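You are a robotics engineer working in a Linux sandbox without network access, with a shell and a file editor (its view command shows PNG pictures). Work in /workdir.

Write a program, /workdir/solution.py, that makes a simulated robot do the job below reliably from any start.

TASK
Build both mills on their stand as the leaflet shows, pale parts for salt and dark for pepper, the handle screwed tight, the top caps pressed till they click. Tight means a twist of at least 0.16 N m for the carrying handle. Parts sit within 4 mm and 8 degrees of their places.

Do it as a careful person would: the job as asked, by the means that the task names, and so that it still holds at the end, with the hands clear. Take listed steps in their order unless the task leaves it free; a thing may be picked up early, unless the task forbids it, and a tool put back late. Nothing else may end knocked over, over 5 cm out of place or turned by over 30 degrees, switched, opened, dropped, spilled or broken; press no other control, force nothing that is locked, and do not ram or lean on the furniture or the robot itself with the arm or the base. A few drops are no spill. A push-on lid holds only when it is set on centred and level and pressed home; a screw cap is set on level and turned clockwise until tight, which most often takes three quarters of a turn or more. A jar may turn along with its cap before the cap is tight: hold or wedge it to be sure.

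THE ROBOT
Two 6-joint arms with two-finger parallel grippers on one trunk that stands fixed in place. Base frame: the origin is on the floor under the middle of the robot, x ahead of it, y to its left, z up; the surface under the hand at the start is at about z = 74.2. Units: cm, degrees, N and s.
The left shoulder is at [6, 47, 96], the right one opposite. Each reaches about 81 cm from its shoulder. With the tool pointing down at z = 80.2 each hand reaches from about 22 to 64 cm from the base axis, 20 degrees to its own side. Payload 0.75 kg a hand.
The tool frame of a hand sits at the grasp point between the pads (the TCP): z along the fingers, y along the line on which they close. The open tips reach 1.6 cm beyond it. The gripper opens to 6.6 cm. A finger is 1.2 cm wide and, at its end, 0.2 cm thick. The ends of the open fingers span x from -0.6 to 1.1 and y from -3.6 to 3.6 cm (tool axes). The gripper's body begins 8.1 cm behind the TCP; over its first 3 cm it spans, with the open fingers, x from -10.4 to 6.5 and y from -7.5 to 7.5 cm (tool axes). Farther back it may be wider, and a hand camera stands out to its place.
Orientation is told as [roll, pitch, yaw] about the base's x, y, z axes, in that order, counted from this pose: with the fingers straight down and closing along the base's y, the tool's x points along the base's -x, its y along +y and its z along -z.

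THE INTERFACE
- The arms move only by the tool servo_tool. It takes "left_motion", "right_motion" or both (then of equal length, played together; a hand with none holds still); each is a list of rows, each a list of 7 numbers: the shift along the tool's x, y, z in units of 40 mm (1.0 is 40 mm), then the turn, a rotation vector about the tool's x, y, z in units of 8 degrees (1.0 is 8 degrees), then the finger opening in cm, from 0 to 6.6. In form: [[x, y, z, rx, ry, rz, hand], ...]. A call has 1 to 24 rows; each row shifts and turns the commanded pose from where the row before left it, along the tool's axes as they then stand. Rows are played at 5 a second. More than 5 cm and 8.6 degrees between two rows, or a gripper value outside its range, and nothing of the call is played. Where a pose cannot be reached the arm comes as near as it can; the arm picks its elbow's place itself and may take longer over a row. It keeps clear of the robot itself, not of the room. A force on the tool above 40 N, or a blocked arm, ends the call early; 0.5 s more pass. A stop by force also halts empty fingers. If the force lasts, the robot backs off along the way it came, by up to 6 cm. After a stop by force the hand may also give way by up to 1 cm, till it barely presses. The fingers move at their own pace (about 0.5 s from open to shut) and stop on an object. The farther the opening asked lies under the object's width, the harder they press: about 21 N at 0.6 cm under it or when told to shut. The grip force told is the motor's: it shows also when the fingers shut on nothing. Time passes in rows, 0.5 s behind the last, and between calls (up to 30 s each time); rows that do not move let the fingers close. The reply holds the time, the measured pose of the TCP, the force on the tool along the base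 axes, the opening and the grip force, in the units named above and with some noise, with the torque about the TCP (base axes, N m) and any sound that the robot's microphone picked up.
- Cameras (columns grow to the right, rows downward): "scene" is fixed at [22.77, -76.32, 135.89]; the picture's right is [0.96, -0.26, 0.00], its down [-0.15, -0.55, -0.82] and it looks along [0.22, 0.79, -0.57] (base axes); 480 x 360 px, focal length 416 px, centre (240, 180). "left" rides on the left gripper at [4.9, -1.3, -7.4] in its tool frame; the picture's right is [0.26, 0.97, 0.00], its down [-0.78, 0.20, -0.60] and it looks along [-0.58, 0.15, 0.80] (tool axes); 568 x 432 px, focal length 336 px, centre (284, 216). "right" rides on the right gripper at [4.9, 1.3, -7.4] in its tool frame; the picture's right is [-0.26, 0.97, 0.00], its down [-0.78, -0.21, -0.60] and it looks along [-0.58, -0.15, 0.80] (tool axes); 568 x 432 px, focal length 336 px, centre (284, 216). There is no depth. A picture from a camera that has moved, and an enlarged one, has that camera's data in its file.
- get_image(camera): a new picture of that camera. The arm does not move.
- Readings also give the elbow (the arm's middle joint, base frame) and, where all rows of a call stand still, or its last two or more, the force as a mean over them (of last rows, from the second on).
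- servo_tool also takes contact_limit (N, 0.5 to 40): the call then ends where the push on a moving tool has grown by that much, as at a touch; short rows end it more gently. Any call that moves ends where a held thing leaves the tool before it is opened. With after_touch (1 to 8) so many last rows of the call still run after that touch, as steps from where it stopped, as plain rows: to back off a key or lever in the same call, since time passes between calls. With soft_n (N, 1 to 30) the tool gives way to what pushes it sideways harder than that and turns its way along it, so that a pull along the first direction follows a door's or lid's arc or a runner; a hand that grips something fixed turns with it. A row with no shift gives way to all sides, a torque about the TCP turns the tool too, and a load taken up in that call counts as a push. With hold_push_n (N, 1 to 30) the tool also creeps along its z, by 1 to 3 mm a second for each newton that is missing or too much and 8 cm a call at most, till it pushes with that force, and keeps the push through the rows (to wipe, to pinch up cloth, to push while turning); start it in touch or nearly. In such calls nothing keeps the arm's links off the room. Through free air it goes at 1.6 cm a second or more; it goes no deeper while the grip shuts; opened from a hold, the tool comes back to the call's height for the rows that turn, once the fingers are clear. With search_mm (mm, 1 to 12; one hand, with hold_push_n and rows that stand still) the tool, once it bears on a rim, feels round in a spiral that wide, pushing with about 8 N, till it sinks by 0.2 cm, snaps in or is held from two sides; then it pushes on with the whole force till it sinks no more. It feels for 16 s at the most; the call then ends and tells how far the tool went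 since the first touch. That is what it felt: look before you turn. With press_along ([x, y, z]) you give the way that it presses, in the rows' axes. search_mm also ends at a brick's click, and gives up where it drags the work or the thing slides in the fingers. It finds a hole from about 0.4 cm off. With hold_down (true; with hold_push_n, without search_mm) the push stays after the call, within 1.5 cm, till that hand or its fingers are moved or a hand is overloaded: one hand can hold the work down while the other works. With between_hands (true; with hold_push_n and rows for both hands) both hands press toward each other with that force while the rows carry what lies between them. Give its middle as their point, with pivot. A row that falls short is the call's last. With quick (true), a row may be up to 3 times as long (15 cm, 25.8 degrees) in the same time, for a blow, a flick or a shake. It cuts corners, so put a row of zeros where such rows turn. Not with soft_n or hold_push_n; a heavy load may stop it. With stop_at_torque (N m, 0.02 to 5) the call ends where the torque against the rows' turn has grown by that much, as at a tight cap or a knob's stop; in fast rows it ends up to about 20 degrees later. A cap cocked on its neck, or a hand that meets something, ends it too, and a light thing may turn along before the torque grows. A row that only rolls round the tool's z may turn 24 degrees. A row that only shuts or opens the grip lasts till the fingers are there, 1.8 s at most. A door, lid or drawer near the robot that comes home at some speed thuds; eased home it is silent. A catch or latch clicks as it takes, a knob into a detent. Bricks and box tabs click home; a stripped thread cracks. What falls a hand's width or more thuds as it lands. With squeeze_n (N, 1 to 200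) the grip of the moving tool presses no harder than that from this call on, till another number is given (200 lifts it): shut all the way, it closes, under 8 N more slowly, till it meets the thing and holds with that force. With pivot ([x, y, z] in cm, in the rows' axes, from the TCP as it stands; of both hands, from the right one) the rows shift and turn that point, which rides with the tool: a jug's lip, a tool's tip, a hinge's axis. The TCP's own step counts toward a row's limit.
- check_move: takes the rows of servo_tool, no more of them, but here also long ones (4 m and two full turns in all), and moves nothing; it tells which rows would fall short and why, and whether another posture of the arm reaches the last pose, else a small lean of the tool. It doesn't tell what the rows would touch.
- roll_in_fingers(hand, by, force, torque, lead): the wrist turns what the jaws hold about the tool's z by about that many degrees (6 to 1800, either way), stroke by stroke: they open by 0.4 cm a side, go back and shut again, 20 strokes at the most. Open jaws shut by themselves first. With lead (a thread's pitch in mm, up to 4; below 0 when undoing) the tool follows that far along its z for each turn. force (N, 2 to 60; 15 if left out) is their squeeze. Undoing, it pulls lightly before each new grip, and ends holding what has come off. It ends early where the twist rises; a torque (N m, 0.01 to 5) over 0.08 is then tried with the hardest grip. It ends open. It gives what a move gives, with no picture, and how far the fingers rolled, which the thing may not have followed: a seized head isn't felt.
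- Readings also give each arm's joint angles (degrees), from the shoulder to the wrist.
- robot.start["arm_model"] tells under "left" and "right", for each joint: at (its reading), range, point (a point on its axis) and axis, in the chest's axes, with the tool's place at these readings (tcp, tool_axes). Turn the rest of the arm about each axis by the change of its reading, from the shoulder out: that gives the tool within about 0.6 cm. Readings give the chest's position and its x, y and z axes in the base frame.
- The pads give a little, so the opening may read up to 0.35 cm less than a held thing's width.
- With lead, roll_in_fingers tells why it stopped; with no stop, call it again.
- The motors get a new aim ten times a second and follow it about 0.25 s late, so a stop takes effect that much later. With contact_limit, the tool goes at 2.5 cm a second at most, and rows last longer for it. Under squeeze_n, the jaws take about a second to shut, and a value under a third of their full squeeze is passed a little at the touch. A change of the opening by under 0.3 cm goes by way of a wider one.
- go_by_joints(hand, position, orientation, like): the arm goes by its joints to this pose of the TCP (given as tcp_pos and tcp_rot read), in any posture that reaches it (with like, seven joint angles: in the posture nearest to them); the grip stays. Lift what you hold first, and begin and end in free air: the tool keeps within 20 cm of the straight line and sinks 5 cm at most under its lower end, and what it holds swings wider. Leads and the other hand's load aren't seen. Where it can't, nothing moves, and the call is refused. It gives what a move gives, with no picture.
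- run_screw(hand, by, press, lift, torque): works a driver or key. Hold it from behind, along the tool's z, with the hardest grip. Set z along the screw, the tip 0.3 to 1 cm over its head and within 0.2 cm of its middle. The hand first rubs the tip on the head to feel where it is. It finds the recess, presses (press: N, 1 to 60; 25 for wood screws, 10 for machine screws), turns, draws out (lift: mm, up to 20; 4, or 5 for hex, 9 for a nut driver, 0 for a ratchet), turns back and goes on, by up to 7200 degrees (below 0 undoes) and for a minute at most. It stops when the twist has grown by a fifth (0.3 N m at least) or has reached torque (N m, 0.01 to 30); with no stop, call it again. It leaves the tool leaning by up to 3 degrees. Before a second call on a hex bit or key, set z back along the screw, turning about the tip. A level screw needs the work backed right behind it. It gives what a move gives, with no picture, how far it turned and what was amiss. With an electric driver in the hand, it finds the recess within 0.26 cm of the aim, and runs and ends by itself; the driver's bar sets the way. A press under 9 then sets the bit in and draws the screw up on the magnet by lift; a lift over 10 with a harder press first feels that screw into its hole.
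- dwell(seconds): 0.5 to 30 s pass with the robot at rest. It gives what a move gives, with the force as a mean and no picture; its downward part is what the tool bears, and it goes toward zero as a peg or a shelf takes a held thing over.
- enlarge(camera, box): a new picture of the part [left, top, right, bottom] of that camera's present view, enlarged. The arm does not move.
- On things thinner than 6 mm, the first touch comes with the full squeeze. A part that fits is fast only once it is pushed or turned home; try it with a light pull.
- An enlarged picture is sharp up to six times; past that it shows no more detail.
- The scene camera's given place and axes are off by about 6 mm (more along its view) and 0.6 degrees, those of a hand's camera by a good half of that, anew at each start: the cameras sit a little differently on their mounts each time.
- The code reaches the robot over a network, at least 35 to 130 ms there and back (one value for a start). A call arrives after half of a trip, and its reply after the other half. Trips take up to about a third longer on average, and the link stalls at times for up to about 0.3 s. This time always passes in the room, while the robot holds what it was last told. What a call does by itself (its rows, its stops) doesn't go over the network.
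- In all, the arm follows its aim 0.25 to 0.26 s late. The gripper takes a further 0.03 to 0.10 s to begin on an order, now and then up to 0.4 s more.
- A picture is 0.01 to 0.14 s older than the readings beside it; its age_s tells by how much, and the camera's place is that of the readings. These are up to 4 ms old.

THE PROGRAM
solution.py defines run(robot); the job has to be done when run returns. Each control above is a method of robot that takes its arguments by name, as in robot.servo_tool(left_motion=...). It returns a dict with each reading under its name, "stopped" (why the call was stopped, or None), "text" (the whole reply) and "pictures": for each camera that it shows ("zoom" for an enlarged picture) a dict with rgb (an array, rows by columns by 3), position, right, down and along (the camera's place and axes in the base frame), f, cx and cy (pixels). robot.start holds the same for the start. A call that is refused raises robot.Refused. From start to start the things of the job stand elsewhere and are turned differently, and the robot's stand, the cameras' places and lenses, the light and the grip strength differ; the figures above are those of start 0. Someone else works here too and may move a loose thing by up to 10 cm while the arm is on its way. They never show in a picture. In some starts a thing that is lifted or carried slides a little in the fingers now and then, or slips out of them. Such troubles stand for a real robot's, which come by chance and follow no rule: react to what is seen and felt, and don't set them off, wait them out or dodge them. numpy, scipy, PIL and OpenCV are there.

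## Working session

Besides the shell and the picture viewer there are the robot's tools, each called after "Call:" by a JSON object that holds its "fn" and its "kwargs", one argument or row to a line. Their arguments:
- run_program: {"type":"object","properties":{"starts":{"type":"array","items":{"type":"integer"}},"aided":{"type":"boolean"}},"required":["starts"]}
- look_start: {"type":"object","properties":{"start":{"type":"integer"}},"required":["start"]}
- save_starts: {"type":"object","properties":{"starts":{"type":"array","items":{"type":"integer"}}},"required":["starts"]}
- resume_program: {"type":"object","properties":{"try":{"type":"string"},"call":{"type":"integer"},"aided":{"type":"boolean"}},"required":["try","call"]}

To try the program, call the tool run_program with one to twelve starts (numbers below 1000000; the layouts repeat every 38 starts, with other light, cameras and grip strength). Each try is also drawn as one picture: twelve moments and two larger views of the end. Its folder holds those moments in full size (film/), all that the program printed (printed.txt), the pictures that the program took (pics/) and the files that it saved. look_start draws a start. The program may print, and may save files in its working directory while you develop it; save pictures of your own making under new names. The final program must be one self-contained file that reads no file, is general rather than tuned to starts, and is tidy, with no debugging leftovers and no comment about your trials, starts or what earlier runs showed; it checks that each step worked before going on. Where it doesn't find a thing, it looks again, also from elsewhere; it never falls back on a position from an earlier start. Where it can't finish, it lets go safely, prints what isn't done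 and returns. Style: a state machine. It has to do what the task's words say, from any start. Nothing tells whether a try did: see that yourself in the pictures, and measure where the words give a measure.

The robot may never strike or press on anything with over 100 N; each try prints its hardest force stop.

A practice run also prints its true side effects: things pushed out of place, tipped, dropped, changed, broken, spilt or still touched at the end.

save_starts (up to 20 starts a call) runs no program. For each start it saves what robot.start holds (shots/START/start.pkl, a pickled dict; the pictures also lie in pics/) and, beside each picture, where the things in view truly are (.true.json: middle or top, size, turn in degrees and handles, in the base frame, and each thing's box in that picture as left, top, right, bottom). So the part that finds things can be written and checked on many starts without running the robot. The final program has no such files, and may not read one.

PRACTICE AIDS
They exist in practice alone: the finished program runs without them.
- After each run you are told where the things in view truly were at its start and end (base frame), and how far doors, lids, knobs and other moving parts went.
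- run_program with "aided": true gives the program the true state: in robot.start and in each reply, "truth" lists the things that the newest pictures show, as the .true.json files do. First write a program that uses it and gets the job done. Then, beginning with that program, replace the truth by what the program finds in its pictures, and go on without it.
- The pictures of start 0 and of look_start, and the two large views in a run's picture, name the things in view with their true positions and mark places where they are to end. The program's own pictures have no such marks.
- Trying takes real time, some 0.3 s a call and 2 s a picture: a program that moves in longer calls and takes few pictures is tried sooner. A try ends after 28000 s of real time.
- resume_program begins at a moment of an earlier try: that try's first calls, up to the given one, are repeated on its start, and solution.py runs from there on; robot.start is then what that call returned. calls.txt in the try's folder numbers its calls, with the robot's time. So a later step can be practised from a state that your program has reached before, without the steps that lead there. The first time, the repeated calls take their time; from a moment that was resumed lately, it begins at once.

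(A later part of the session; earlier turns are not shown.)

Call:
{"fn": "run_program", "kwargs": {
  "starts": [18,34,8,10,11,13,14,16,17,20],
  "aided": true
}}

```text
start 18: the program ran to its end; ended at 2566 s after 1643 calls; force stops 0; side effects: none; picture: runs/029_start18/film.png
truly, at the start (base frame, cm): mill stand middle [49.3, -5.5, 76.1], turned -90.0 degrees; mill foot middle [38.4, -2.0, 75.0], turned -97.0 degrees; salt spindle middle [60.8, 0.2, 81.5], turned -96.0 degrees; mill spring middle [66.8, 15.7, 75.0], turned 40.0 degrees; grinding ring middle [31.7, 16.4, 75.6], turned 33.0 degrees; mill barrel middle [61.2, 12.4, 77.6], turned -93.0 degrees; guide collar middle [40.5, 17.5, 74.9], turned -27.0 degrees; salt head middle [53.4, 17.7, 75.7], turned -84.0 degrees; mill foot middle [38.6, -12.9, 75.0], turned -94.0 degrees; pepper spindle middle [60.2, -5.8, 81.5], turned -96.0 degrees; mill spring middle [30.8, 5.0, 75.1], turned 46.0 degrees; grinding ring middle [35.0, -21.7, 75.6], turned -178.0 degrees; mill barrel middle [58.4, -22.0, 77.6], turned -175.0 degrees; guide collar middle [43.2, -22.2, 75.0], turned -90.0 degrees; pepper head middle [50.9, -24.7, 75.7], turned -95.0 degrees; carrying handle middle [39.8, 8.1, 82.4], turned -73.0 degrees
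truly, at the end (base frame, cm): mill stand middle [49.6, -5.4, 76.1], turned -89.0 degrees; mill foot middle [50.3, 2.0, 76.7], turned -66.0 degrees; salt spindle middle [50.3, 1.9, 83.1], turned -108.0 degrees; mill spring middle [50.2, 1.8, 79.5], turned -38.0 degrees; grinding ring middle [50.3, 1.9, 77.6], turned -58.0 degrees; mill barrel middle [50.4, 1.9, 81.1], turned -103.0 degrees; guide collar middle [50.3, 1.9, 84.8], turned -74.0 degrees; salt head middle [50.4, 1.9, 87.2], turned -130.0 degrees; mill foot middle [50.7, -12.7, 76.7], turned -145.0 degrees; pepper spindle middle [50.7, -12.7, 83.1], turned -168.0 degrees; mill spring middle [50.8, -12.6, 79.5], turned -34.0 degrees; grinding ring middle [50.7, -12.7, 77.6], turned -96.0 degrees; mill barrel middle [50.8, -12.6, 81.1], turned -162.0 degrees; guide collar middle [50.7, -12.7, 84.8], turned -76.0 degrees; pepper head middle [50.8, -12.6, 87.2], turned -83.0 degrees; carrying handle middle [50.4, -5.4, 84.8], turned 85.0 degrees

start 34: the program ran to its end; ended at 1396 s after 950 calls; force stops 0; side effects: none; picture: runs/029_start34/film.png
truly, at the start (base frame, cm): mill stand middle [50.5, -6.5, 76.1], turned -93.0 degrees; mill foot middle [33.0, 2.6, 75.0], turned 91.0 degrees; salt spindle middle [59.8, -0.6, 81.5], turned -91.0 degrees; mill spring middle [63.5, 4.7, 75.1], turned 125.0 degrees; grinding ring middle [32.6, 17.6, 75.5], turned -77.0 degrees; mill barrel middle [63.9, 11.0, 77.6], turned 88.0 degrees; guide collar middle [46.3, 9.4, 75.0], turned -88.0 degrees; salt head middle [45.4, 19.6, 75.6], turned 4.0 degrees; mill foot middle [35.3, -8.8, 75.0], turned -98.0 degrees; pepper spindle middle [59.7, -6.6, 81.5], turned -91.0 degrees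; mill spring middle [41.5, -4.2, 75.1], turned 59.0 degrees; grinding ring middle [34.4, -22.9, 75.6], turned -112.0 degrees; mill barrel middle [62.1, -19.6, 77.6], turned -93.0 degrees; guide collar middle [43.5, -24.5, 75.0], turned -163.0 degrees; pepper head middle [52.5, -23.2, 75.7], turned 152.0 degrees; carrying handle middle [64.6, -13.5, 82.4], turned -106.0 degrees
truly, at the end (base frame, cm): mill stand middle [50.6, -6.4, 76.1], turned -92.0 degrees; mill foot middle [51.7, 0.8, 76.7], turned 114.0 degrees; salt spindle middle [51.7, 0.8, 83.0], turned -84.0 degrees; mill spring middle [51.8, 0.6, 79.4], turned 105.0 degrees; grinding ring middle [51.8, 0.8, 77.6], turned -165.0 degrees; mill barrel middle [51.8, 0.7, 81.1], turned 84.0 degrees; guide collar middle [51.8, 0.7, 84.8], turned -70.0 degrees; salt head middle [51.7, 0.7, 87.2], turned -47.0 degrees; mill foot middle [51.1, -13.9, 76.7], turned -152.0 degrees; pepper spindle middle [51.2, -13.8, 83.1], turned -105.0 degrees; mill spring middle [51.2, -13.6, 79.5], turned 33.0 degrees; grinding ring middle [51.2, -13.9, 77.6], turned -32.0 degrees; mill barrel middle [51.2, -13.9, 81.1], turned -73.0 degrees; guide collar middle [51.2, -13.8, 84.8], turned -158.0 degrees; pepper head middle [51.2, -13.6, 87.2], turned 131.0 degrees; carrying handle middle [51.3, -6.5, 84.8], turned -91.0 degrees

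start 8: the program ran to its end; ended at 2632 s after 1621 calls; force stops 0; side effects: none; picture: runs/029_start8/film.png
truly, at the start (base frame, cm): mill stand middle [50.2, -9.6, 76.1], turned -88.0 degrees; mill foot middle [37.6, -5.2, 75.0], turned -112.0 degrees; salt spindle middle [60.9, -3.9, 81.5], turned -95.0 degrees; mill spring middle [34.9, 1.2, 75.1], turned -155.0 degrees; grinding ring middle [34.4, 9.8, 75.6], turned -107.0 degrees; mill barrel middle [58.4, 12.2, 77.6], turned 2.0 degrees; guide collar middle [42.4, 11.1, 75.0], turned 11.0 degrees; salt head middle [50.9, 6.4, 75.7], turned 175.0 degrees; mill foot middle [35.0, -15.5, 75.0], turned -90.0 degrees; pepper spindle middle [60.3, -9.9, 81.5], turned -95.0 degrees; grinding ring middle [33.9, -28.0, 75.6], turned -88.0 degrees; mill barrel middle [61.7, -30.6, 77.6], turned -93.0 degrees; guide collar middle [42.3, -30.3, 75.0], turned -99.0 degrees; pepper head middle [53.4, -28.5, 75.7], turned -76.0 degrees; carrying handle middle [59.1, -20.6, 82.4], turned 50.0 degrees; top cap middle [40.3, -17.0, 75.0], turned 41.0 degrees
truly, at the end (base frame, cm): mill stand middle [50.2, -9.5, 76.1], turned -89.0 degrees; mill foot middle [50.9, -2.2, 76.7], turned -89.0 degrees; salt spindle middle [51.0, -2.2, 83.1], turned -68.0 degrees; mill spring middle [51.0, -2.3, 79.5], turned -174.0 degrees; grinding ring middle [50.9, -2.2, 77.6], turned -173.0 degrees; mill barrel middle [51.0, -16.9, 81.1], turned -85.0 degrees; guide collar middle [51.0, -2.2, 84.8], turned -36.0 degrees; salt head middle [51.1, -2.2, 87.2], turned 160.0 degrees; mill foot middle [51.2, -16.8, 76.7], turned -133.0 degrees; pepper spindle middle [51.1, -16.8, 83.1], turned -139.0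 degrees; mill spring middle [51.3, -16.8, 79.5], turned 105.0 degrees; grinding ring middle [51.1, -16.8, 77.6], turned 5.0 degrees; mill barrel middle [50.9, -2.2, 81.1], turned -84.0 degrees; guide collar middle [51.0, -16.9, 84.8], turned -69.0 degrees; pepper head middle [51.0, -16.9, 87.2], turned -75.0 degrees; carrying handle middle [51.0, -9.5, 84.8], turned 64.0 degrees

start 10: the program ran to its end; ended at 1236 s after 843 calls; force stops 0; side effects: none; picture: runs/029_start10/film.png
truly, at the start (base frame, cm): mill stand middle [46.8, -4.5, 76.1], turned -88.0 degrees; mill foot middle [30.2, 1.3, 75.0], turned 179.0 degrees; salt spindle middle [56.6, 0.2, 81.5], turned -91.0 degrees; mill spring middle [27.2, -10.3, 75.1], turned 8.0 degrees; grinding ring middle [28.3, 11.6, 75.6], turned -14.0 degrees; mill barrel middle [53.7, 18.7, 77.6], turned 175.0 degrees; guide collar middle [37.1, 12.0, 75.0], turned 147.0 degrees; salt head middle [47.8, 11.3, 75.7], turned -91.0 degrees; mill foot middle [36.3, -7.2, 75.0], turned 4.0 degrees; pepper spindle middle [56.4, -5.8, 81.5], turned -91.0 degrees; mill spring middle [35.0, -27.9, 75.1], turned 9.0 degrees; grinding ring middle [30.4, -19.4, 75.6], turned -94.0 degrees; mill barrel middle [55.2, -22.9, 77.6], turned -127.0 degrees; guide collar middle [37.9, -21.2, 75.0], turned -112.0 degrees; pepper head middle [47.1, -22.2, 75.7], turned -92.0 degrees; carrying handle middle [56.3, -11.8, 83.0], turned -91.0 degrees
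truly, at the end (base frame, cm): mill stand middle [46.8, -4.4, 76.1], turned -87.0 degrees; mill foot middle [47.3, 2.9, 76.7], turned -105.0 degrees; salt spindle middle [47.4, 2.8, 83.1], turned -79.0 degrees; mill spring middle [47.5, 2.7, 79.5], turned 58.0 degrees; grinding ring middle [47.4, 2.9, 77.6], turned 77.0 degrees; mill barrel middle [47.4, 2.8, 81.1], turned 139.0 degrees; guide collar middle [47.5, 2.8, 84.8], turned 139.0 degrees; salt head middle [47.5, 2.8, 87.2], turned -87.0 degrees; mill foot middle [48.0, -11.7, 76.7], turned 9.0 degrees; pepper spindle middle [48.1, -11.6, 83.1], turned -163.0 degrees; mill spring middle [48.2, -11.6, 79.5], turned 43.0 degrees; grinding ring middle [48.1, -11.7, 77.6], turned -173.0 degrees; mill barrel middle [48.2, -11.6, 81.1], turned -63.0 degrees; guide collar middle [48.1, -11.6, 84.8], turned -100.0 degrees; pepper head middle [48.1, -11.5, 87.2], turned -83.0 degrees; carrying handle middle [47.5, -4.4, 84.8], turned -80.0 degrees

start 11: the program ran to its end; ended at 1264 s after 886 calls; force stops 0; side effects: none; picture: runs/029_start11/film.png
truly, at the start (base frame, cm): mill stand middle [47.1, -4.7, 76.1], turned -86.0 degrees; mill foot middle [35.6, -1.7, 75.0], turned 136.0 degrees; salt spindle middle [59.4, 3.9, 81.5], turned -101.0 degrees; mill spring middle [29.1, -6.0, 75.1], turned 115.0 degrees; grinding ring middle [33.1, 6.8, 75.6], turned -78.0 degrees; mill barrel middle [61.0, 13.6, 77.6], turned -28.0 degrees; guide collar middle [42.6, 16.1, 75.0], turned -103.0 degrees; salt head middle [50.8, 19.4, 75.6], turned -157.0 degrees; mill foot middle [35.2, -9.9, 75.0], turned 95.0 degrees; pepper spindle middle [58.2, -2.0, 81.5], turned -101.0 degrees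; mill spring middle [29.5, -16.3, 75.1], turned 34.0 degrees; grinding ring middle [33.2, -23.5, 75.6], turned -51.0 degrees; mill barrel middle [60.7, -18.4, 77.6], turned 52.0 degrees; guide collar middle [44.0, -21.1, 75.0], turned -88.0 degrees; pepper head middle [51.6, -21.0, 75.7], turned -105.0 degrees; carrying handle middle [57.0, -7.9, 83.0], turned -101.0 degrees
truly, at the end (base frame, cm): mill stand middle [47.4, -4.7, 76.1], turned -85.0 degrees; mill foot middle [47.7, 2.7, 76.7], turned 153.0 degrees; salt spindle middle [47.7, 2.7, 83.0], turned -111.0 degrees; mill spring middle [47.8, 2.8, 79.4], turned 140.0 degrees; grinding ring middle [47.7, 2.6, 77.6], turned -9.0 degrees; mill barrel middle [47.8, 2.7, 81.1], turned -23.0 degrees; guide collar middle [47.7, 2.7, 84.8], turned -108.0 degrees; salt head middle [47.7, 2.6, 87.2], turned 158.0 degrees; mill foot middle [48.9, -11.8, 76.7], turned 104.0 degrees; pepper spindle middle [49.0, -11.8, 83.1], turned 168.0 degrees; mill spring middle [49.1, -11.8, 79.5], turned 2.0 degrees; grinding ring middle [49.0, -11.8, 77.6], turned -75.0 degrees; mill barrel middle [49.0, -11.8, 81.1], turned 24.0 degrees; guide collar middle [49.1, -11.7, 84.8], turned -63.0 degrees; pepper head middle [49.1, -11.7, 87.2], turned -115.0 degrees; carrying handle middle [48.2, -4.6, 84.8], turned -90.0 degrees

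start 13: the program ran to its end; ended at 1519 s after 1011 calls; force stops 0; side effects: none; picture: runs/029_start13/film.png
truly, at the start (base frame, cm): mill stand middle [48.4, -4.1, 76.1], turned -86.0 degrees; mill foot middle [31.8, 2.4, 75.0], turned -160.0 degrees; salt spindle middle [61.3, 2.7, 81.5], turned -94.0 degrees; mill spring middle [38.3, -1.8, 75.1], turned 115.0 degrees; grinding ring middle [31.7, 16.7, 75.6], turned 118.0 degrees; mill barrel middle [62.9, 13.6, 77.6], turned -163.0 degrees; guide collar middle [40.9, 12.7, 75.0], turned -88.0 degrees; salt head middle [50.4, 16.7, 75.7], turned 73.0 degrees; mill foot middle [37.1, -12.1, 75.0], turned -89.0 degrees; pepper spindle middle [60.9, -3.2, 81.5], turned -94.0 degrees; mill spring middle [41.0, -28.2, 75.1], turned -113.0 degrees; grinding ring middle [35.4, -25.2, 75.6], turned -71.0 degrees; mill barrel middle [59.3, -22.8, 77.6], turned -83.0 degrees; guide collar middle [43.3, -21.9, 75.0], turned 110.0 degrees; pepper head middle [51.6, -25.6, 75.7], turned -90.0 degrees; carrying handle middle [60.3, -16.0, 82.4], turned 141.0 degrees
truly, at the end (base frame, cm): mill stand middle [48.5, -4.0, 76.1], turned -86.0 degrees; mill foot middle [48.8, 3.3, 76.7], turned -105.0 degrees; salt spindle middle [48.8, 3.3, 83.0], turned -111.0 degrees; mill spring middle [48.9, 3.2, 79.4], turned 101.0 degrees; grinding ring middle [48.9, 3.3, 77.6], turned 41.0 degrees; mill barrel middle [48.9, 3.3, 81.1], turned 173.0 degrees; guide collar middle [48.9, 3.3, 84.8], turned -88.0 degrees; salt head middle [48.8, 3.2, 87.2], turned 32.0 degrees; mill foot middle [49.9, -11.2, 76.7], turned -76.0 degrees; pepper spindle middle [50.0, -11.2, 83.1], turned -162.0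 degrees; mill spring middle [50.0, -11.3, 79.5], turned -8.0 degrees; grinding ring middle [50.0, -11.2, 77.6], turned 21.0 degrees; mill barrel middle [50.0, -11.2, 81.1], turned -28.0 degrees; guide collar middle [50.1, -11.1, 84.8], turned 135.0 degrees; pepper head middle [50.1, -11.1, 87.2], turned -66.0 degrees; carrying handle middle [49.3, -4.0, 84.8], turned 157.0 degrees

start 14: the program ran to its end; ended at 1337 s after 724 calls; force stops 0; side effects: none; picture: runs/029_start14/film.png
truly, at the start (base frame, cm): mill stand middle [50.3, -3.3, 76.1], turned -90.0 degrees; mill foot middle [37.6, 1.9, 75.0], turned -61.0 degrees; salt spindle middle [63.0, -0.6, 81.5], turned -93.0 degrees; mill spring middle [30.2, 2.1, 75.1], turned 119.0 degrees; grinding ring middle [31.9, 17.0, 75.5], turned 131.0 degrees; mill barrel middle [59.9, 14.9, 77.6], turned 55.0 degrees; guide collar middle [40.7, 16.5, 75.0], turned -52.0 degrees; salt head middle [50.1, 14.1, 75.7], turned -10.0 degrees; mill foot middle [32.7, -8.9, 75.0], turned 136.0 degrees; pepper spindle middle [62.7, -6.6, 81.5], turned -93.0 degrees; mill spring middle [41.0, -31.9, 75.1], turned 78.0 degrees; grinding ring middle [34.9, -19.1, 75.6], turned 169.0 degrees; mill barrel middle [60.1, -21.8, 77.6], turned 129.0 degrees; guide collar middle [42.5, -22.0, 75.0], turned -90.0 degrees; pepper head middle [51.1, -25.3, 75.7], turned -177.0 degrees; carrying handle middle [62.3, -12.6, 83.0], turned -93.0 degrees
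truly, at the end (base frame, cm): mill stand middle [50.3, -3.3, 76.1], turned -90.0 degrees; mill foot middle [37.6, 1.9, 75.0], turned -61.0 degrees; salt spindle middle [63.0, -0.7, 81.5], turned -94.0 degrees; mill spring middle [30.2, 2.1, 75.1], turned 119.0 degrees; mill barrel middle [59.9, 14.9, 77.6], turned 55.0 degrees; guide collar middle [40.7, 16.5, 75.0], turned -52.0 degrees; salt head middle [50.1, 14.1, 75.7], turned -10.0 degrees; mill foot middle [32.7, -8.9, 75.0], turned 136.0 degrees; pepper spindle middle [62.5, -6.7, 81.5], turned -94.0 degrees; mill spring middle [41.0, -31.9, 75.1], turned 78.0 degrees; grinding ring middle [34.9, -19.1, 75.6], turned 169.0 degrees; mill barrel middle [60.1, -21.8, 77.6], turned 129.0 degrees; guide collar middle [42.5, -22.0, 75.0], turned -90.0 degrees; pepper head middle [51.1, -25.3, 75.7], turned -177.0 degrees; carrying handle middle [50.6, -18.2, 82.4], turned -43.0 degrees; top cap middle [53.7, -19.4, 75.0], turned 155.0 degrees

start 16: the program ran to its end; ended at 1383 s after 979 calls; force stops 0; side effects: none; picture: runs/029_start16/film.png
truly, at the start (base frame, cm): mill stand middle [48.5, 6.3, 76.1], turned -91.0 degrees; mill foot middle [38.5, 11.0, 75.0], turned -15.0 degrees; salt spindle middle [58.2, 8.2, 81.5], turned -85.0 degrees; mill spring middle [34.9, 17.6, 75.1], turned -152.0 degrees; grinding ring middle [32.4, 26.3, 75.6], turned 136.0 degrees; mill barrel middle [51.1, 30.7, 77.5], turned -162.0 degrees; guide collar middle [42.0, 23.5, 75.0], turned -101.0 degrees; salt head middle [54.7, 22.6, 75.7], turned -93.0 degrees; mill foot middle [37.5, 2.5, 75.0], turned 95.0 degrees; pepper spindle middle [58.7, 2.2, 81.5], turned -85.0 degrees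; mill spring middle [29.8, 6.0, 75.1], turned -149.0 degrees; grinding ring middle [31.0, -7.7, 75.6], turned -144.0 degrees; mill barrel middle [60.3, -14.4, 77.6], turned -86.0 degrees; guide collar middle [43.5, -13.8, 75.0], turned -83.0 degrees; pepper head middle [51.5, -13.1, 75.7], turned -83.0 degrees; carrying handle middle [59.3, -3.8, 83.0], turned -85.0 degrees
truly, at the end (base frame, cm): mill stand middle [48.8, 6.3, 76.1], turned -86.0 degrees; mill foot middle [49.1, 13.6, 76.7], turned 23.0 degrees; grinding ring middle [49.2, 13.6, 77.6], turned -155.0 degrees; mill barrel middle [49.2, 13.5, 81.1], turned 170.0 degrees; guide collar middle [49.3, 13.5, 84.8], turned -116.0 degrees; salt head middle [49.3, 13.3, 87.2], turned -74.0 degrees; mill foot middle [50.1, -0.9, 76.7], turned 62.0 degrees; pepper spindle middle [50.2, -0.9, 83.1], turned -124.0 degrees; mill spring middle [50.2, -0.9, 79.5], turned 168.0 degrees; grinding ring middle [50.2, -0.9, 77.6], turned 147.0 degrees; mill barrel middle [50.2, -0.8, 81.1], turned -51.0 degrees; guide collar middle [50.3, -0.8, 84.8], turned -97.0 degrees; pepper head middle [50.3, -0.8, 87.2], turned -63.0 degrees; carrying handle middle [49.5, 6.3, 84.8], turned -64.0 degrees; top cap middle [49.3, 13.3, 89.8], turned 115.0 degrees; top cap middle [50.2, -0.8, 89.8], turned 11.0 degrees

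start 17: the program ran to its end; ended at 1230 s after 855 calls; force stops 0; side effects: none; picture: runs/029_start17/film.png
truly, at the start (base frame, cm): mill stand middle [50.3, 0.6, 76.1], turned -93.0 degrees; mill foot middle [39.8, 1.2, 75.0], turned -116.0 degrees; salt spindle middle [62.3, 6.8, 81.5], turned -84.0 degrees; mill spring middle [31.4, 23.3, 75.0], turned 10.0 degrees; grinding ring middle [60.7, 23.2, 75.5], turned -171.0 degrees; mill barrel middle [61.6, 15.8, 77.6], turned 163.0 degrees; guide collar middle [37.1, 20.5, 75.0], turned -12.0 degrees; salt head middle [50.4, 20.4, 75.7], turned -133.0 degrees; mill foot middle [31.4, 2.8, 75.0], turned 21.0 degrees; pepper spindle middle [63.0, 0.9, 81.5], turned -84.0 degrees; mill spring middle [38.7, -10.3, 75.1], turned -133.0 degrees; grinding ring middle [31.7, -8.4, 75.6], turned -80.0 degrees; mill barrel middle [61.5, -13.4, 77.6], turned -61.0 degrees; guide collar middle [42.5, -16.9, 75.0], turned 17.0 degrees; pepper head middle [51.5, -17.2, 75.7], turned -113.0 degrees; carrying handle middle [63.6, -5.1, 83.0], turned -84.0 degrees
truly, at the end (base frame, cm): mill stand middle [50.3, 0.5, 76.1], turned -93.0 degrees; mill foot middle [50.8, -6.9, 76.7], turned -149.0 degrees; salt spindle middle [51.5, 7.7, 83.1], turned -93.0 degrees; mill spring middle [51.6, 7.7, 79.5], turned 51.0 degrees; grinding ring middle [51.4, 7.7, 77.6], turned 132.0 degrees; mill barrel middle [51.4, 7.7, 81.1], turned 132.0 degrees; guide collar middle [51.5, 7.6, 84.8], turned -20.0 degrees; salt head middle [51.7, 7.6, 87.2], turned -143.0 degrees; mill foot middle [51.3, 7.8, 76.7], turned 70.0 degrees; pepper spindle middle [50.9, -6.8, 83.1], turned -148.0 degrees;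 mill spring middle [51.0, -6.7, 79.5], turned 176.0 degrees; grinding ring middle [50.9, -6.8, 77.6], turned -161.0 degrees; mill barrel middle [50.9, -6.8, 81.1], turned -79.0 degrees; guide collar middle [51.0, -6.8, 84.8], turned 29.0 degrees; pepper head middle [51.0, -6.7, 87.2], turned -125.0 degrees; carrying handle middle [51.0, 0.5, 84.8], turned -73.0 degrees

start 20: the program ran to its end; ended at 1452 s after 1072 calls; force stops 0; side effects: none; picture: runs/029_start20/film.png
truly, at the start (base frame, cm): mill stand middle [50.3, 9.6, 76.1], turned -96.0 degrees; mill foot middle [39.3, 9.3, 75.0], turned 102.0 degrees; salt spindle middle [61.0, 11.0, 81.5], turned -80.0 degrees; mill spring middle [37.2, 20.3, 75.1], turned 10.0 degrees; grinding ring middle [32.3, 36.7, 75.4], turned 90.0 degrees; mill barrel middle [62.4, 18.7, 77.6], turned -7.0 degrees; guide collar middle [42.2, 31.2, 75.0], turned -134.0 degrees; salt head middle [54.8, 26.7, 75.7], turned 81.0 degrees; mill foot middle [38.7, -0.1, 75.0], turned 175.0 degrees; pepper spindle middle [62.0, 5.1, 81.5], turned -80.0 degrees; mill spring middle [32.3, 22.5, 75.1], turned 165.0 degrees; grinding ring middle [42.1, -7.5, 75.6], turned -93.0 degrees; mill barrel middle [63.7, -8.8, 77.6], turned -141.0 degrees; guide collar middle [33.0, -9.5, 75.0], turned 83.0 degrees; pepper head middle [54.0, -6.3, 75.7], turned -93.0 degrees; carrying handle middle [63.0, -0.8, 83.0], turned -80.0 degrees
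truly, at the end (base frame, cm): mill stand middle [49.8, 9.8, 76.1], turned -90.0 degrees; mill foot middle [50.7, 17.1, 76.7], turned 117.0 degrees; grinding ring middle [50.8, 17.1, 77.6], turned -43.0 degrees; mill barrel middle [50.8, 17.1, 81.1], turned -4.0 degrees; guide collar middle [50.8, 17.0, 84.8], turned -164.0 degrees; salt head middle [50.8, 17.0, 87.2], turned 110.0 degrees; mill foot middle [50.7, 2.6, 76.7], turned 146.0 degrees; pepper spindle middle [50.8, 2.6, 83.0], turned -50.0 degrees; mill spring middle [50.9, 2.7, 79.4], turned -105.0 degrees; grinding ring middle [50.8, 2.6, 77.6], turned -33.0 degrees; mill barrel middle [50.7, 2.6, 81.1], turned -117.0 degrees; guide collar middle [50.8, 2.6, 84.8], turned 136.0 degrees; pepper head middle [50.8, 2.6, 87.2], turned -85.0 degrees; carrying handle middle [50.6, 9.8, 84.8], turned -72.0 degrees; top cap middle [50.8, 2.6, 89.8], turned 25.0 degrees; top cap middle [50.8, 17.1, 89.8], turned 36.0 degrees
```

```bash
cd /workdir; for r in 18 34 8 10 11 13 14 16 17 20; do echo "== $r"; grep "PRINT\|!!\|END\|BEARS.*False" runs/029_start$r/out.txt | grep -v snap | cut -c1-150 | awk '/BEARS/{n++; if(n>5) next} {print}'; done
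```

```text
== 18
   !! 75 servo_tool stopped in row 7 (right hand): the held thing left the tool; the commanded pose is now the measured one None
PRINT Trouble in 'carry': stopped in row 7 (right hand): the held thing left the tool; the commanded pose is now the measured one
PRINT Trouble in 'inspect': the cap is not home
   BEARS 993 cap [ 35.27 -32.95  74.15] tilt 0 [0.42 0.36 0.33 0.31 0.4  0.31] False
   BEARS 1006 cap [50.47  1.8  89.37] tilt 1 [0.39 0.39 0.48 0.36 0.43 0.41 0.45] False
   BEARS 1021 cap [50.21  2.11 89.06] tilt 0 [0.39 0.34 0.42 0.38 0.39 0.39 0.51] False
   BEARS 1036 cap [25.58  3.55 74.15] tilt 0 [0.   0.18 0.12 0.12 0.12 0.2  0.15] False
   BEARS 1051 cap [ 35.13 -34.82  74.15] tilt 0 [0.54 0.44 0.24 0.18 0.17] False
   !! 1137 servo_tool None thud
PRINT Trouble in 'release': the left arm falls short of its aim
PRINT Trouble in 'choose': no cap is found
PRINT Trouble in 'choose': no cap is found
PRINT Trouble in 'choose': no cap is found
PRINT Trouble in 'choose': no cap is found
PRINT Trouble in 'choose': no cap is found
PRINT Not done: salt cap, pepper cap
END 1643 2 04:21:05
== 34
PRINT Trouble in 'approach': the cap is not seen where it should be
PRINT Both mills are built, the handle is tight and the caps have clicked.
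END 950 0 03:54:47
== 8
   BEARS 55 barrel [58.58 12.19 74.15] tilt 0 [0.49 0.56 0.46 0.38 0.34 0.4  0.49] False
PRINT Trouble in 'choose': no barrel is found
   BEARS 699 barrel [58.72 12.12 74.15] tilt 0 [0.46 0.61 0.45 0.35 0.33 0.38 0.5 ] False
   BEARS 714 barrel [51.08 24.09 74.15] tilt 0 [0.26 0.18 0.2  0.22 0.23] False
PRINT Trouble in 'choose': no barrel is found
   BEARS 764 barrel [58.74 12.12 74.15] tilt 0 [0.46 0.6  0.45 0.35 0.33 0.37 0.51] False
   BEARS 779 barrel [ 35.78 -40.07  74.15] tilt 0 [0.01 0.14 0.11 0.14] False
PRINT Trouble in 'choose': no barrel is found
PRINT Trouble in 'choose': no barrel is found
PRINT Trouble in 'choose': no barrel is found
PRINT Trouble in 'choose': no barrel is found
PRINT Trouble in 'press': stopped in row 2 (right hand): the held thing left the tool; the commanded pose is now the measured one
PRINT Trouble in 'inspect': the cap is not home
PRINT Trouble in 'inspect': the cap is not home
PRINT Trouble in 'inspect': the cap is not home
PRINT Trouble in 'inspect': the cap is not home
PRINT Trouble in 'inspect': the cap is not home
PRINT Trouble in 'inspect': the cap is not home
PRINT Not done: pepper cap
END 1621 1 04:26:18
== 10
PRINT Both mills are built, the handle is tight and the caps have clicked.
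END 843 0 03:51:05
== 11
PRINT Trouble in 'approach': the foot is not seen where it should be
PRINT Both mills are built, the handle is tight and the caps have clicked.
END 886 0 03:53:03
== 13
PRINT Trouble in 'inspect': the head is not home
PRINT Trouble in 'inspect': the head is not home
PRINT Trouble in 'inspect': the head is not home
PRINT Both mills are built, the handle is tight and the caps have clicked.
END 1011 0 04:02:09
== 14
   BEARS 180 spindle [25.51  1.91 74.75] tilt 0 [0.   0.13 0.2  0.1  0.11 0.14 0.18] False
   BEARS 210 barrel [ 33.45 -41.24  74.15] tilt 0 [0.48 0.31 0.35 0.15] False
   BEARS 218 spring [72.7  -0.88 74.15] tilt 0 [0.47 0.31 0.27 0.34 0.36 0.43 0.29] False
   BEARS 233 cap [73.   -0.88 74.15] tilt 0 [0.36 0.19 0.35 0.33 0.34 0.44 0.25] False
   BEARS 263 head [ 34.95 -32.8   74.15] tilt 0 [0.33 0.23 0.39 0.38 0.42] False
PRINT Trouble in 'regrip': the handle is not seen where it should be
PRINT Trouble in 'regrip': the handle is not seen where it should be
PRINT Trouble in 'regrip': the handle is not seen where it should be
PRINT Trouble in 'regrip': the handle is not seen where it should be
PRINT Trouble in 'regrip': the handle is not seen where it should be
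PRINT Trouble in 'regrip': the handle is not seen where it should be
PRINT Not done: handle, salt foot, pepper foot, salt spindle, pepper spindle, salt spring, pepper spring, salt ring, pepper ring, salt barrel, pepper 
END 724 17 03:54:50
== 16
PRINT Trouble in 'inspect': the head is not home
PRINT Both mills are built, the handle is tight and the caps have clicked.
END 979 0 04:00:18
== 17
PRINT Both mills are built, the handle is tight and the caps have clicked.
END 855 0 03:52:03
== 20
PRINT Trouble in 'inspect': the handle is not home
PRINT Both mills are built, the handle is tight and the caps have clicked.
END 1072 0 03:55:58
```

```bash
cd /workdir && grep -v "      play" runs/029_start14/out.txt | sed -n 2,200p | cut -c1-420 | awk '/BEARS/{n++; if(n>8) next} {print}' | head -64
```

```text
0 survey ('handle', None) t=0 real=0 cpu=0
   BEARS 40 collar [39.98 16.84 74.15] tilt 0 [0.   0.83 0.77 0.72 0.75 0.81 0.76] True
   BEARS 55 ring [ 34.05 -18.79  74.15] tilt 0 [0.78 0.81 0.82 0.78 0.74 0.74 0.76] True
   BEARS 70 collar [ 41.62 -21.63  74.15] tilt 0 [0.78 0.71 0.74 0.74 0.73 0.73 0.75] True
   BEARS 85 foot [31.51 -8.66 74.15] tilt 0 [0.61 0.7  0.67 0.62 0.56 0.59 0.58] True
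   BEARS 100 ring [31.21 17.44 74.15] tilt 0 [0.   0.62 0.65 0.57 0.46 0.56 0.57] True
   BEARS 115 spindle [61.21 -5.75 74.75] tilt 0 [0.7  0.58 0.54 0.57 0.65 0.67 0.65] True
   BEARS 130 handle [ 60.84 -11.74  74.75] tilt 0 [0.76 0.73 0.68 0.68 0.7  0.75] True
   BEARS 143 foot [36.02  2.14 74.15] tilt 0 [0.71 0.68 0.63 0.59 0.57 0.6  0.61] True
   FOUND 40 stand(49.4,-17.8,0.1) 0.42/0.0 rack(61.9,-6.2,-0.0) 0.76/0.0 cap(39.5,-10.0,0.1) 0.79/4.9 head(49.3,14.4,0.1) 0.77/5.0 collar(39.9,16.9,0.0) 0.72/5.1 ring(34.1,-18.8,0.0) 0.74/4.0 collar(41.7,-21.7,-0.0) 0.76/4.8 foot(31.8,-8.5,-0.1) 0.59/4.9 ring(31.1,17.3,0.0) 0.63/5.3 spindle(61.5,-5.9,0.6) 0.51/5.1 handle(60.9,-11.8,0.5) 0.37/4.4 foot(36.5,2.4,-0.0) 0.57/4.8 spring(40.3,-31.7,-0.0) 0.69/4.9 barrel(59.
304 choose ('handle', None) t=481 real=726 cpu=72
   plan right handle [ 60.89 -11.76  74.69] lean 35 heading 33  []
304 approach ('handle', None) t=481 real=731 cpu=77
   see 306 x1 0.78 r handle:0.78(103) moved [ 0.64 -0.49  0.01] tilt 0.5 true [62.3, -12.6, 83.0] tilt 0 err [-0.69  0.37 -0.06]
306 withdraw ('handle', None) t=509 real=755 cpu=78
307 choose ('handle', None) t=511 real=757 cpu=78
   plan right handle [ 61.53 -12.25  74.7 ] lean 35 heading 32  []
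307 approach ('handle', None) t=511 real=762 cpu=83
   see 309 x1 0.78 r handle:0.78(97) moved [-0.02 -0.06 -0.02] tilt 0.7 true [62.3, -12.6, 83.0] tilt 0 err [-0.7   0.33 -0.08]
   see 311 x1 0.75 r handle:0.75(112) moved [-0.    0.01  0.01] tilt 0.8 true [62.3, -12.6, 83.0] tilt 0 err [-0.68  0.36 -0.08]
311 grasp ('handle', None) t=520 real=772 cpu=84
   settle 313 +2 [ 0.13 -0.11  0.13] -> [ 0.    0.01 -0.1 ] [-0.14  0.24  0.01] True
317 carry ('handle', None) t=528 real=780 cpu=84
318 align ('handle', None) t=530 real=783 cpu=84
   see 323 x13 0.37 rls handle:0.68(83)/0.74(195)/0.79(180) stand:0.00(0)/0.23(256)/0.51(281) moved [0.02 0.08 0.21] tilt 1.5 true [50.9, -18.0, 88.4] tilt 1 err [-0.71  0.25  0.08]
323 align ('handle', None) t=535 real=799 cpu=90
   see 327 x13 0.37 rls handle:0.68(82)/0.77(191)/0.76(180) stand:0.00(0)/0.23(308)/0.51(286) moved [ 0.05 -0.01  0.04] tilt 0.7 true [50.9, -18.0, 88.0] tilt 0 err [-0.73  0.27  0.09]
327 align ('handle', None) t=542 real=816 cpu=95
   see 332 x13 0.40 rls handle:0.66(81)/0.70(153)/0.75(166) stand:0.00(0)/0.33(386)/0.47(357) moved [ 0.    0.01 -0.04] tilt 0.4 true [51.2, -18.1, 88.0] tilt 1 err [-0.8   0.2   0.08]
   settle 333 +2 [ 0.17 -0.09  1.09] -> [0.04 0.02 0.05] [-0.05  0.23 -0.05] True
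335 thread ('handle', None) t=561 real=848 cpu=101
   see 339 x1 0.71 rls handle:0.66(82)/0.74(200)/0.73(192) moved [-0.01  0.01 -0.02] tilt 0.2 true [51.1, -18.0, 85.4] tilt 0 err [-0.79  0.25 -0.02]
339 lower ('handle', None) t=562 real=853 cpu=102
339 engage ('handle', None) t=562 real=853 cpu=102
341 regrip ('handle', None) t=571 real=866 cpu=102
   see 344 x3 0.28 r handle:0.28(130) moved [-0.04 -0.03 -0.13] tilt 0.5 true [51.3, -18.2, 82.4] tilt 1 err [-0.91  0.32  2.41]
PRINT Trouble in 'regrip': the handle is not seen where it should be
344 recover ('handle', None) t=573 real=871 cpu=102
346 survey ('handle', None) t=577 real=875 cpu=102
   FOUND 385 stand(49.6,-17.9,0.1) 0.47/0.0 rack(62.0,-6.3,0.0) 0.77/0.0 handle(50.6,-18.0,0.1) 0.79/4.4 cap(39.7,-10.1,0.0) 0.79/4.9 collar(41.9,-21.8,-0.0) 0.74/4.9 head(49.5,14.5,0.1) 0.77/5.0 ring(34.2,-18.9,0.0) 0.74/4.0 collar(40.0,16.9,0.0) 0.74/5.0 ring(31.2,17.3,0.0) 0.64/5.3 spindle(62.0,-6.3,0.5) 0.77/4.0 spring(40.4,-31.8,0.0) 0.69/5.0 foot(36.8,2.3,-0.1) 0.61/4.8 spindle(62.4,-0.3,0.4) 0.67/5.3 barrel(59
411 choose ('handle', None) t=700 real=1069 cpu=154
   plan right handle [ 50.61 -17.97  74.24] lean 35 heading 33  []
411 approach ('handle', None) t=700 real=1076 cpu=160
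   see 413 x1 0.71 r handle:0.71(93) moved [-0.08 -0.04 -0.01] tilt 0.0 true [51.2, -18.2, 82.4] tilt 0 err [-0.67  0.19  0.08]
   see 415 x1 0.70 r handle:0.70(116) moved [-0.07 -0.06 -0.01] tilt 0.2 true [51.2, -18.2, 82.4] tilt 0 err [-0.72  0.15  0.07]
415 grasp ('handle', None) t=718 real=1095 cpu=160
   settle 417 +0 [ 0.11 -0.01  0.08] -> [ 0.11 -0.01  0.08] [ 0.33 -0.02  0.04] True
418 lower ('handle', None) t=722 real=1099 cpu=160
418 engage ('handle', None) t=722 real=1099 cpu=160
419 regrip ('handle', None) t=725 real=1105 cpu=161
   see 422 x3 0.28 r handle:0.28(129) moved [0.01 0.02 0.04] tilt 0.3 true [50.9, -17.6, 82.4] tilt 1 err [-0.27 -0.27  2.44]
PRINT Trouble in 'regrip': the handle is not seen where it should be
422 recover ('handle', None) t=727 real=1109 cpu=161
424 survey ('handle', None) t=731 real=1113 cpu=161
   FOUND 463 stand(49.6,-17.9,0.1) 0.44/0.0 rack(62.1,-6.3,0.0) 0.77/0.0 handle(50.6,-17.1,-0.3 tilt 5) 0.40/4.5 collar(42.0,-21.8,-0.0) 0.76/4.9 head(49.5,14.5,0.1) 0.78/5.0 cap(39.7,-10.1,0.0) 0.80/4.9 ring(34.3,-18.9,0.0) 0.77/4.1 spindle(62.0,-6.3,0.5) 0.77/3.9 collar(40.0,16.9,0.0) 0.70/5.0 spring(40.5,-31.8,0.0) 0.72/5.0 barrel(59.4,15.3,0.0) 0.68/5.1 barrel(59.6,-21.6,-0.0) 0.70/5.0 ring(31.2,17.4,0.0) 0.65/5.
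485 choose ('handle', None) t=851 real=1364 cpu=268
   plan right handle [ 50.6  -17.13  73.82] lean 30 heading 23  []
485 approach ('handle', None) t=851 real=1371 cpu=274
   see 487 x3 0.44 r handle:0.44(91) moved [-0.09 -0.07 -0.02] tilt 4.3 true [50.9, -17.8, 82.4] tilt 0 err [-0.84  0.18 -0.38]
   see 489 x2 0.60 r handle:0.60(123) moved [ 0.28 -0.04  0.31] tilt 2.2 true [50.9, -17.8, 82.4] tilt 0 err [-0.39  0.38 -0.05]
489 grasp ('handle', None) t=869 real=1390 cpu=275
   settle 491 +0 [0.1  0.04 0.08] -> [0.1  0.04 0.08] [ 0.32 -0.24 -0.19] True
492 lower ('handle', None) t=873 real=1394 cpu=275
492 engage ('handle', None) t=873 real=1394 cpu=275
```

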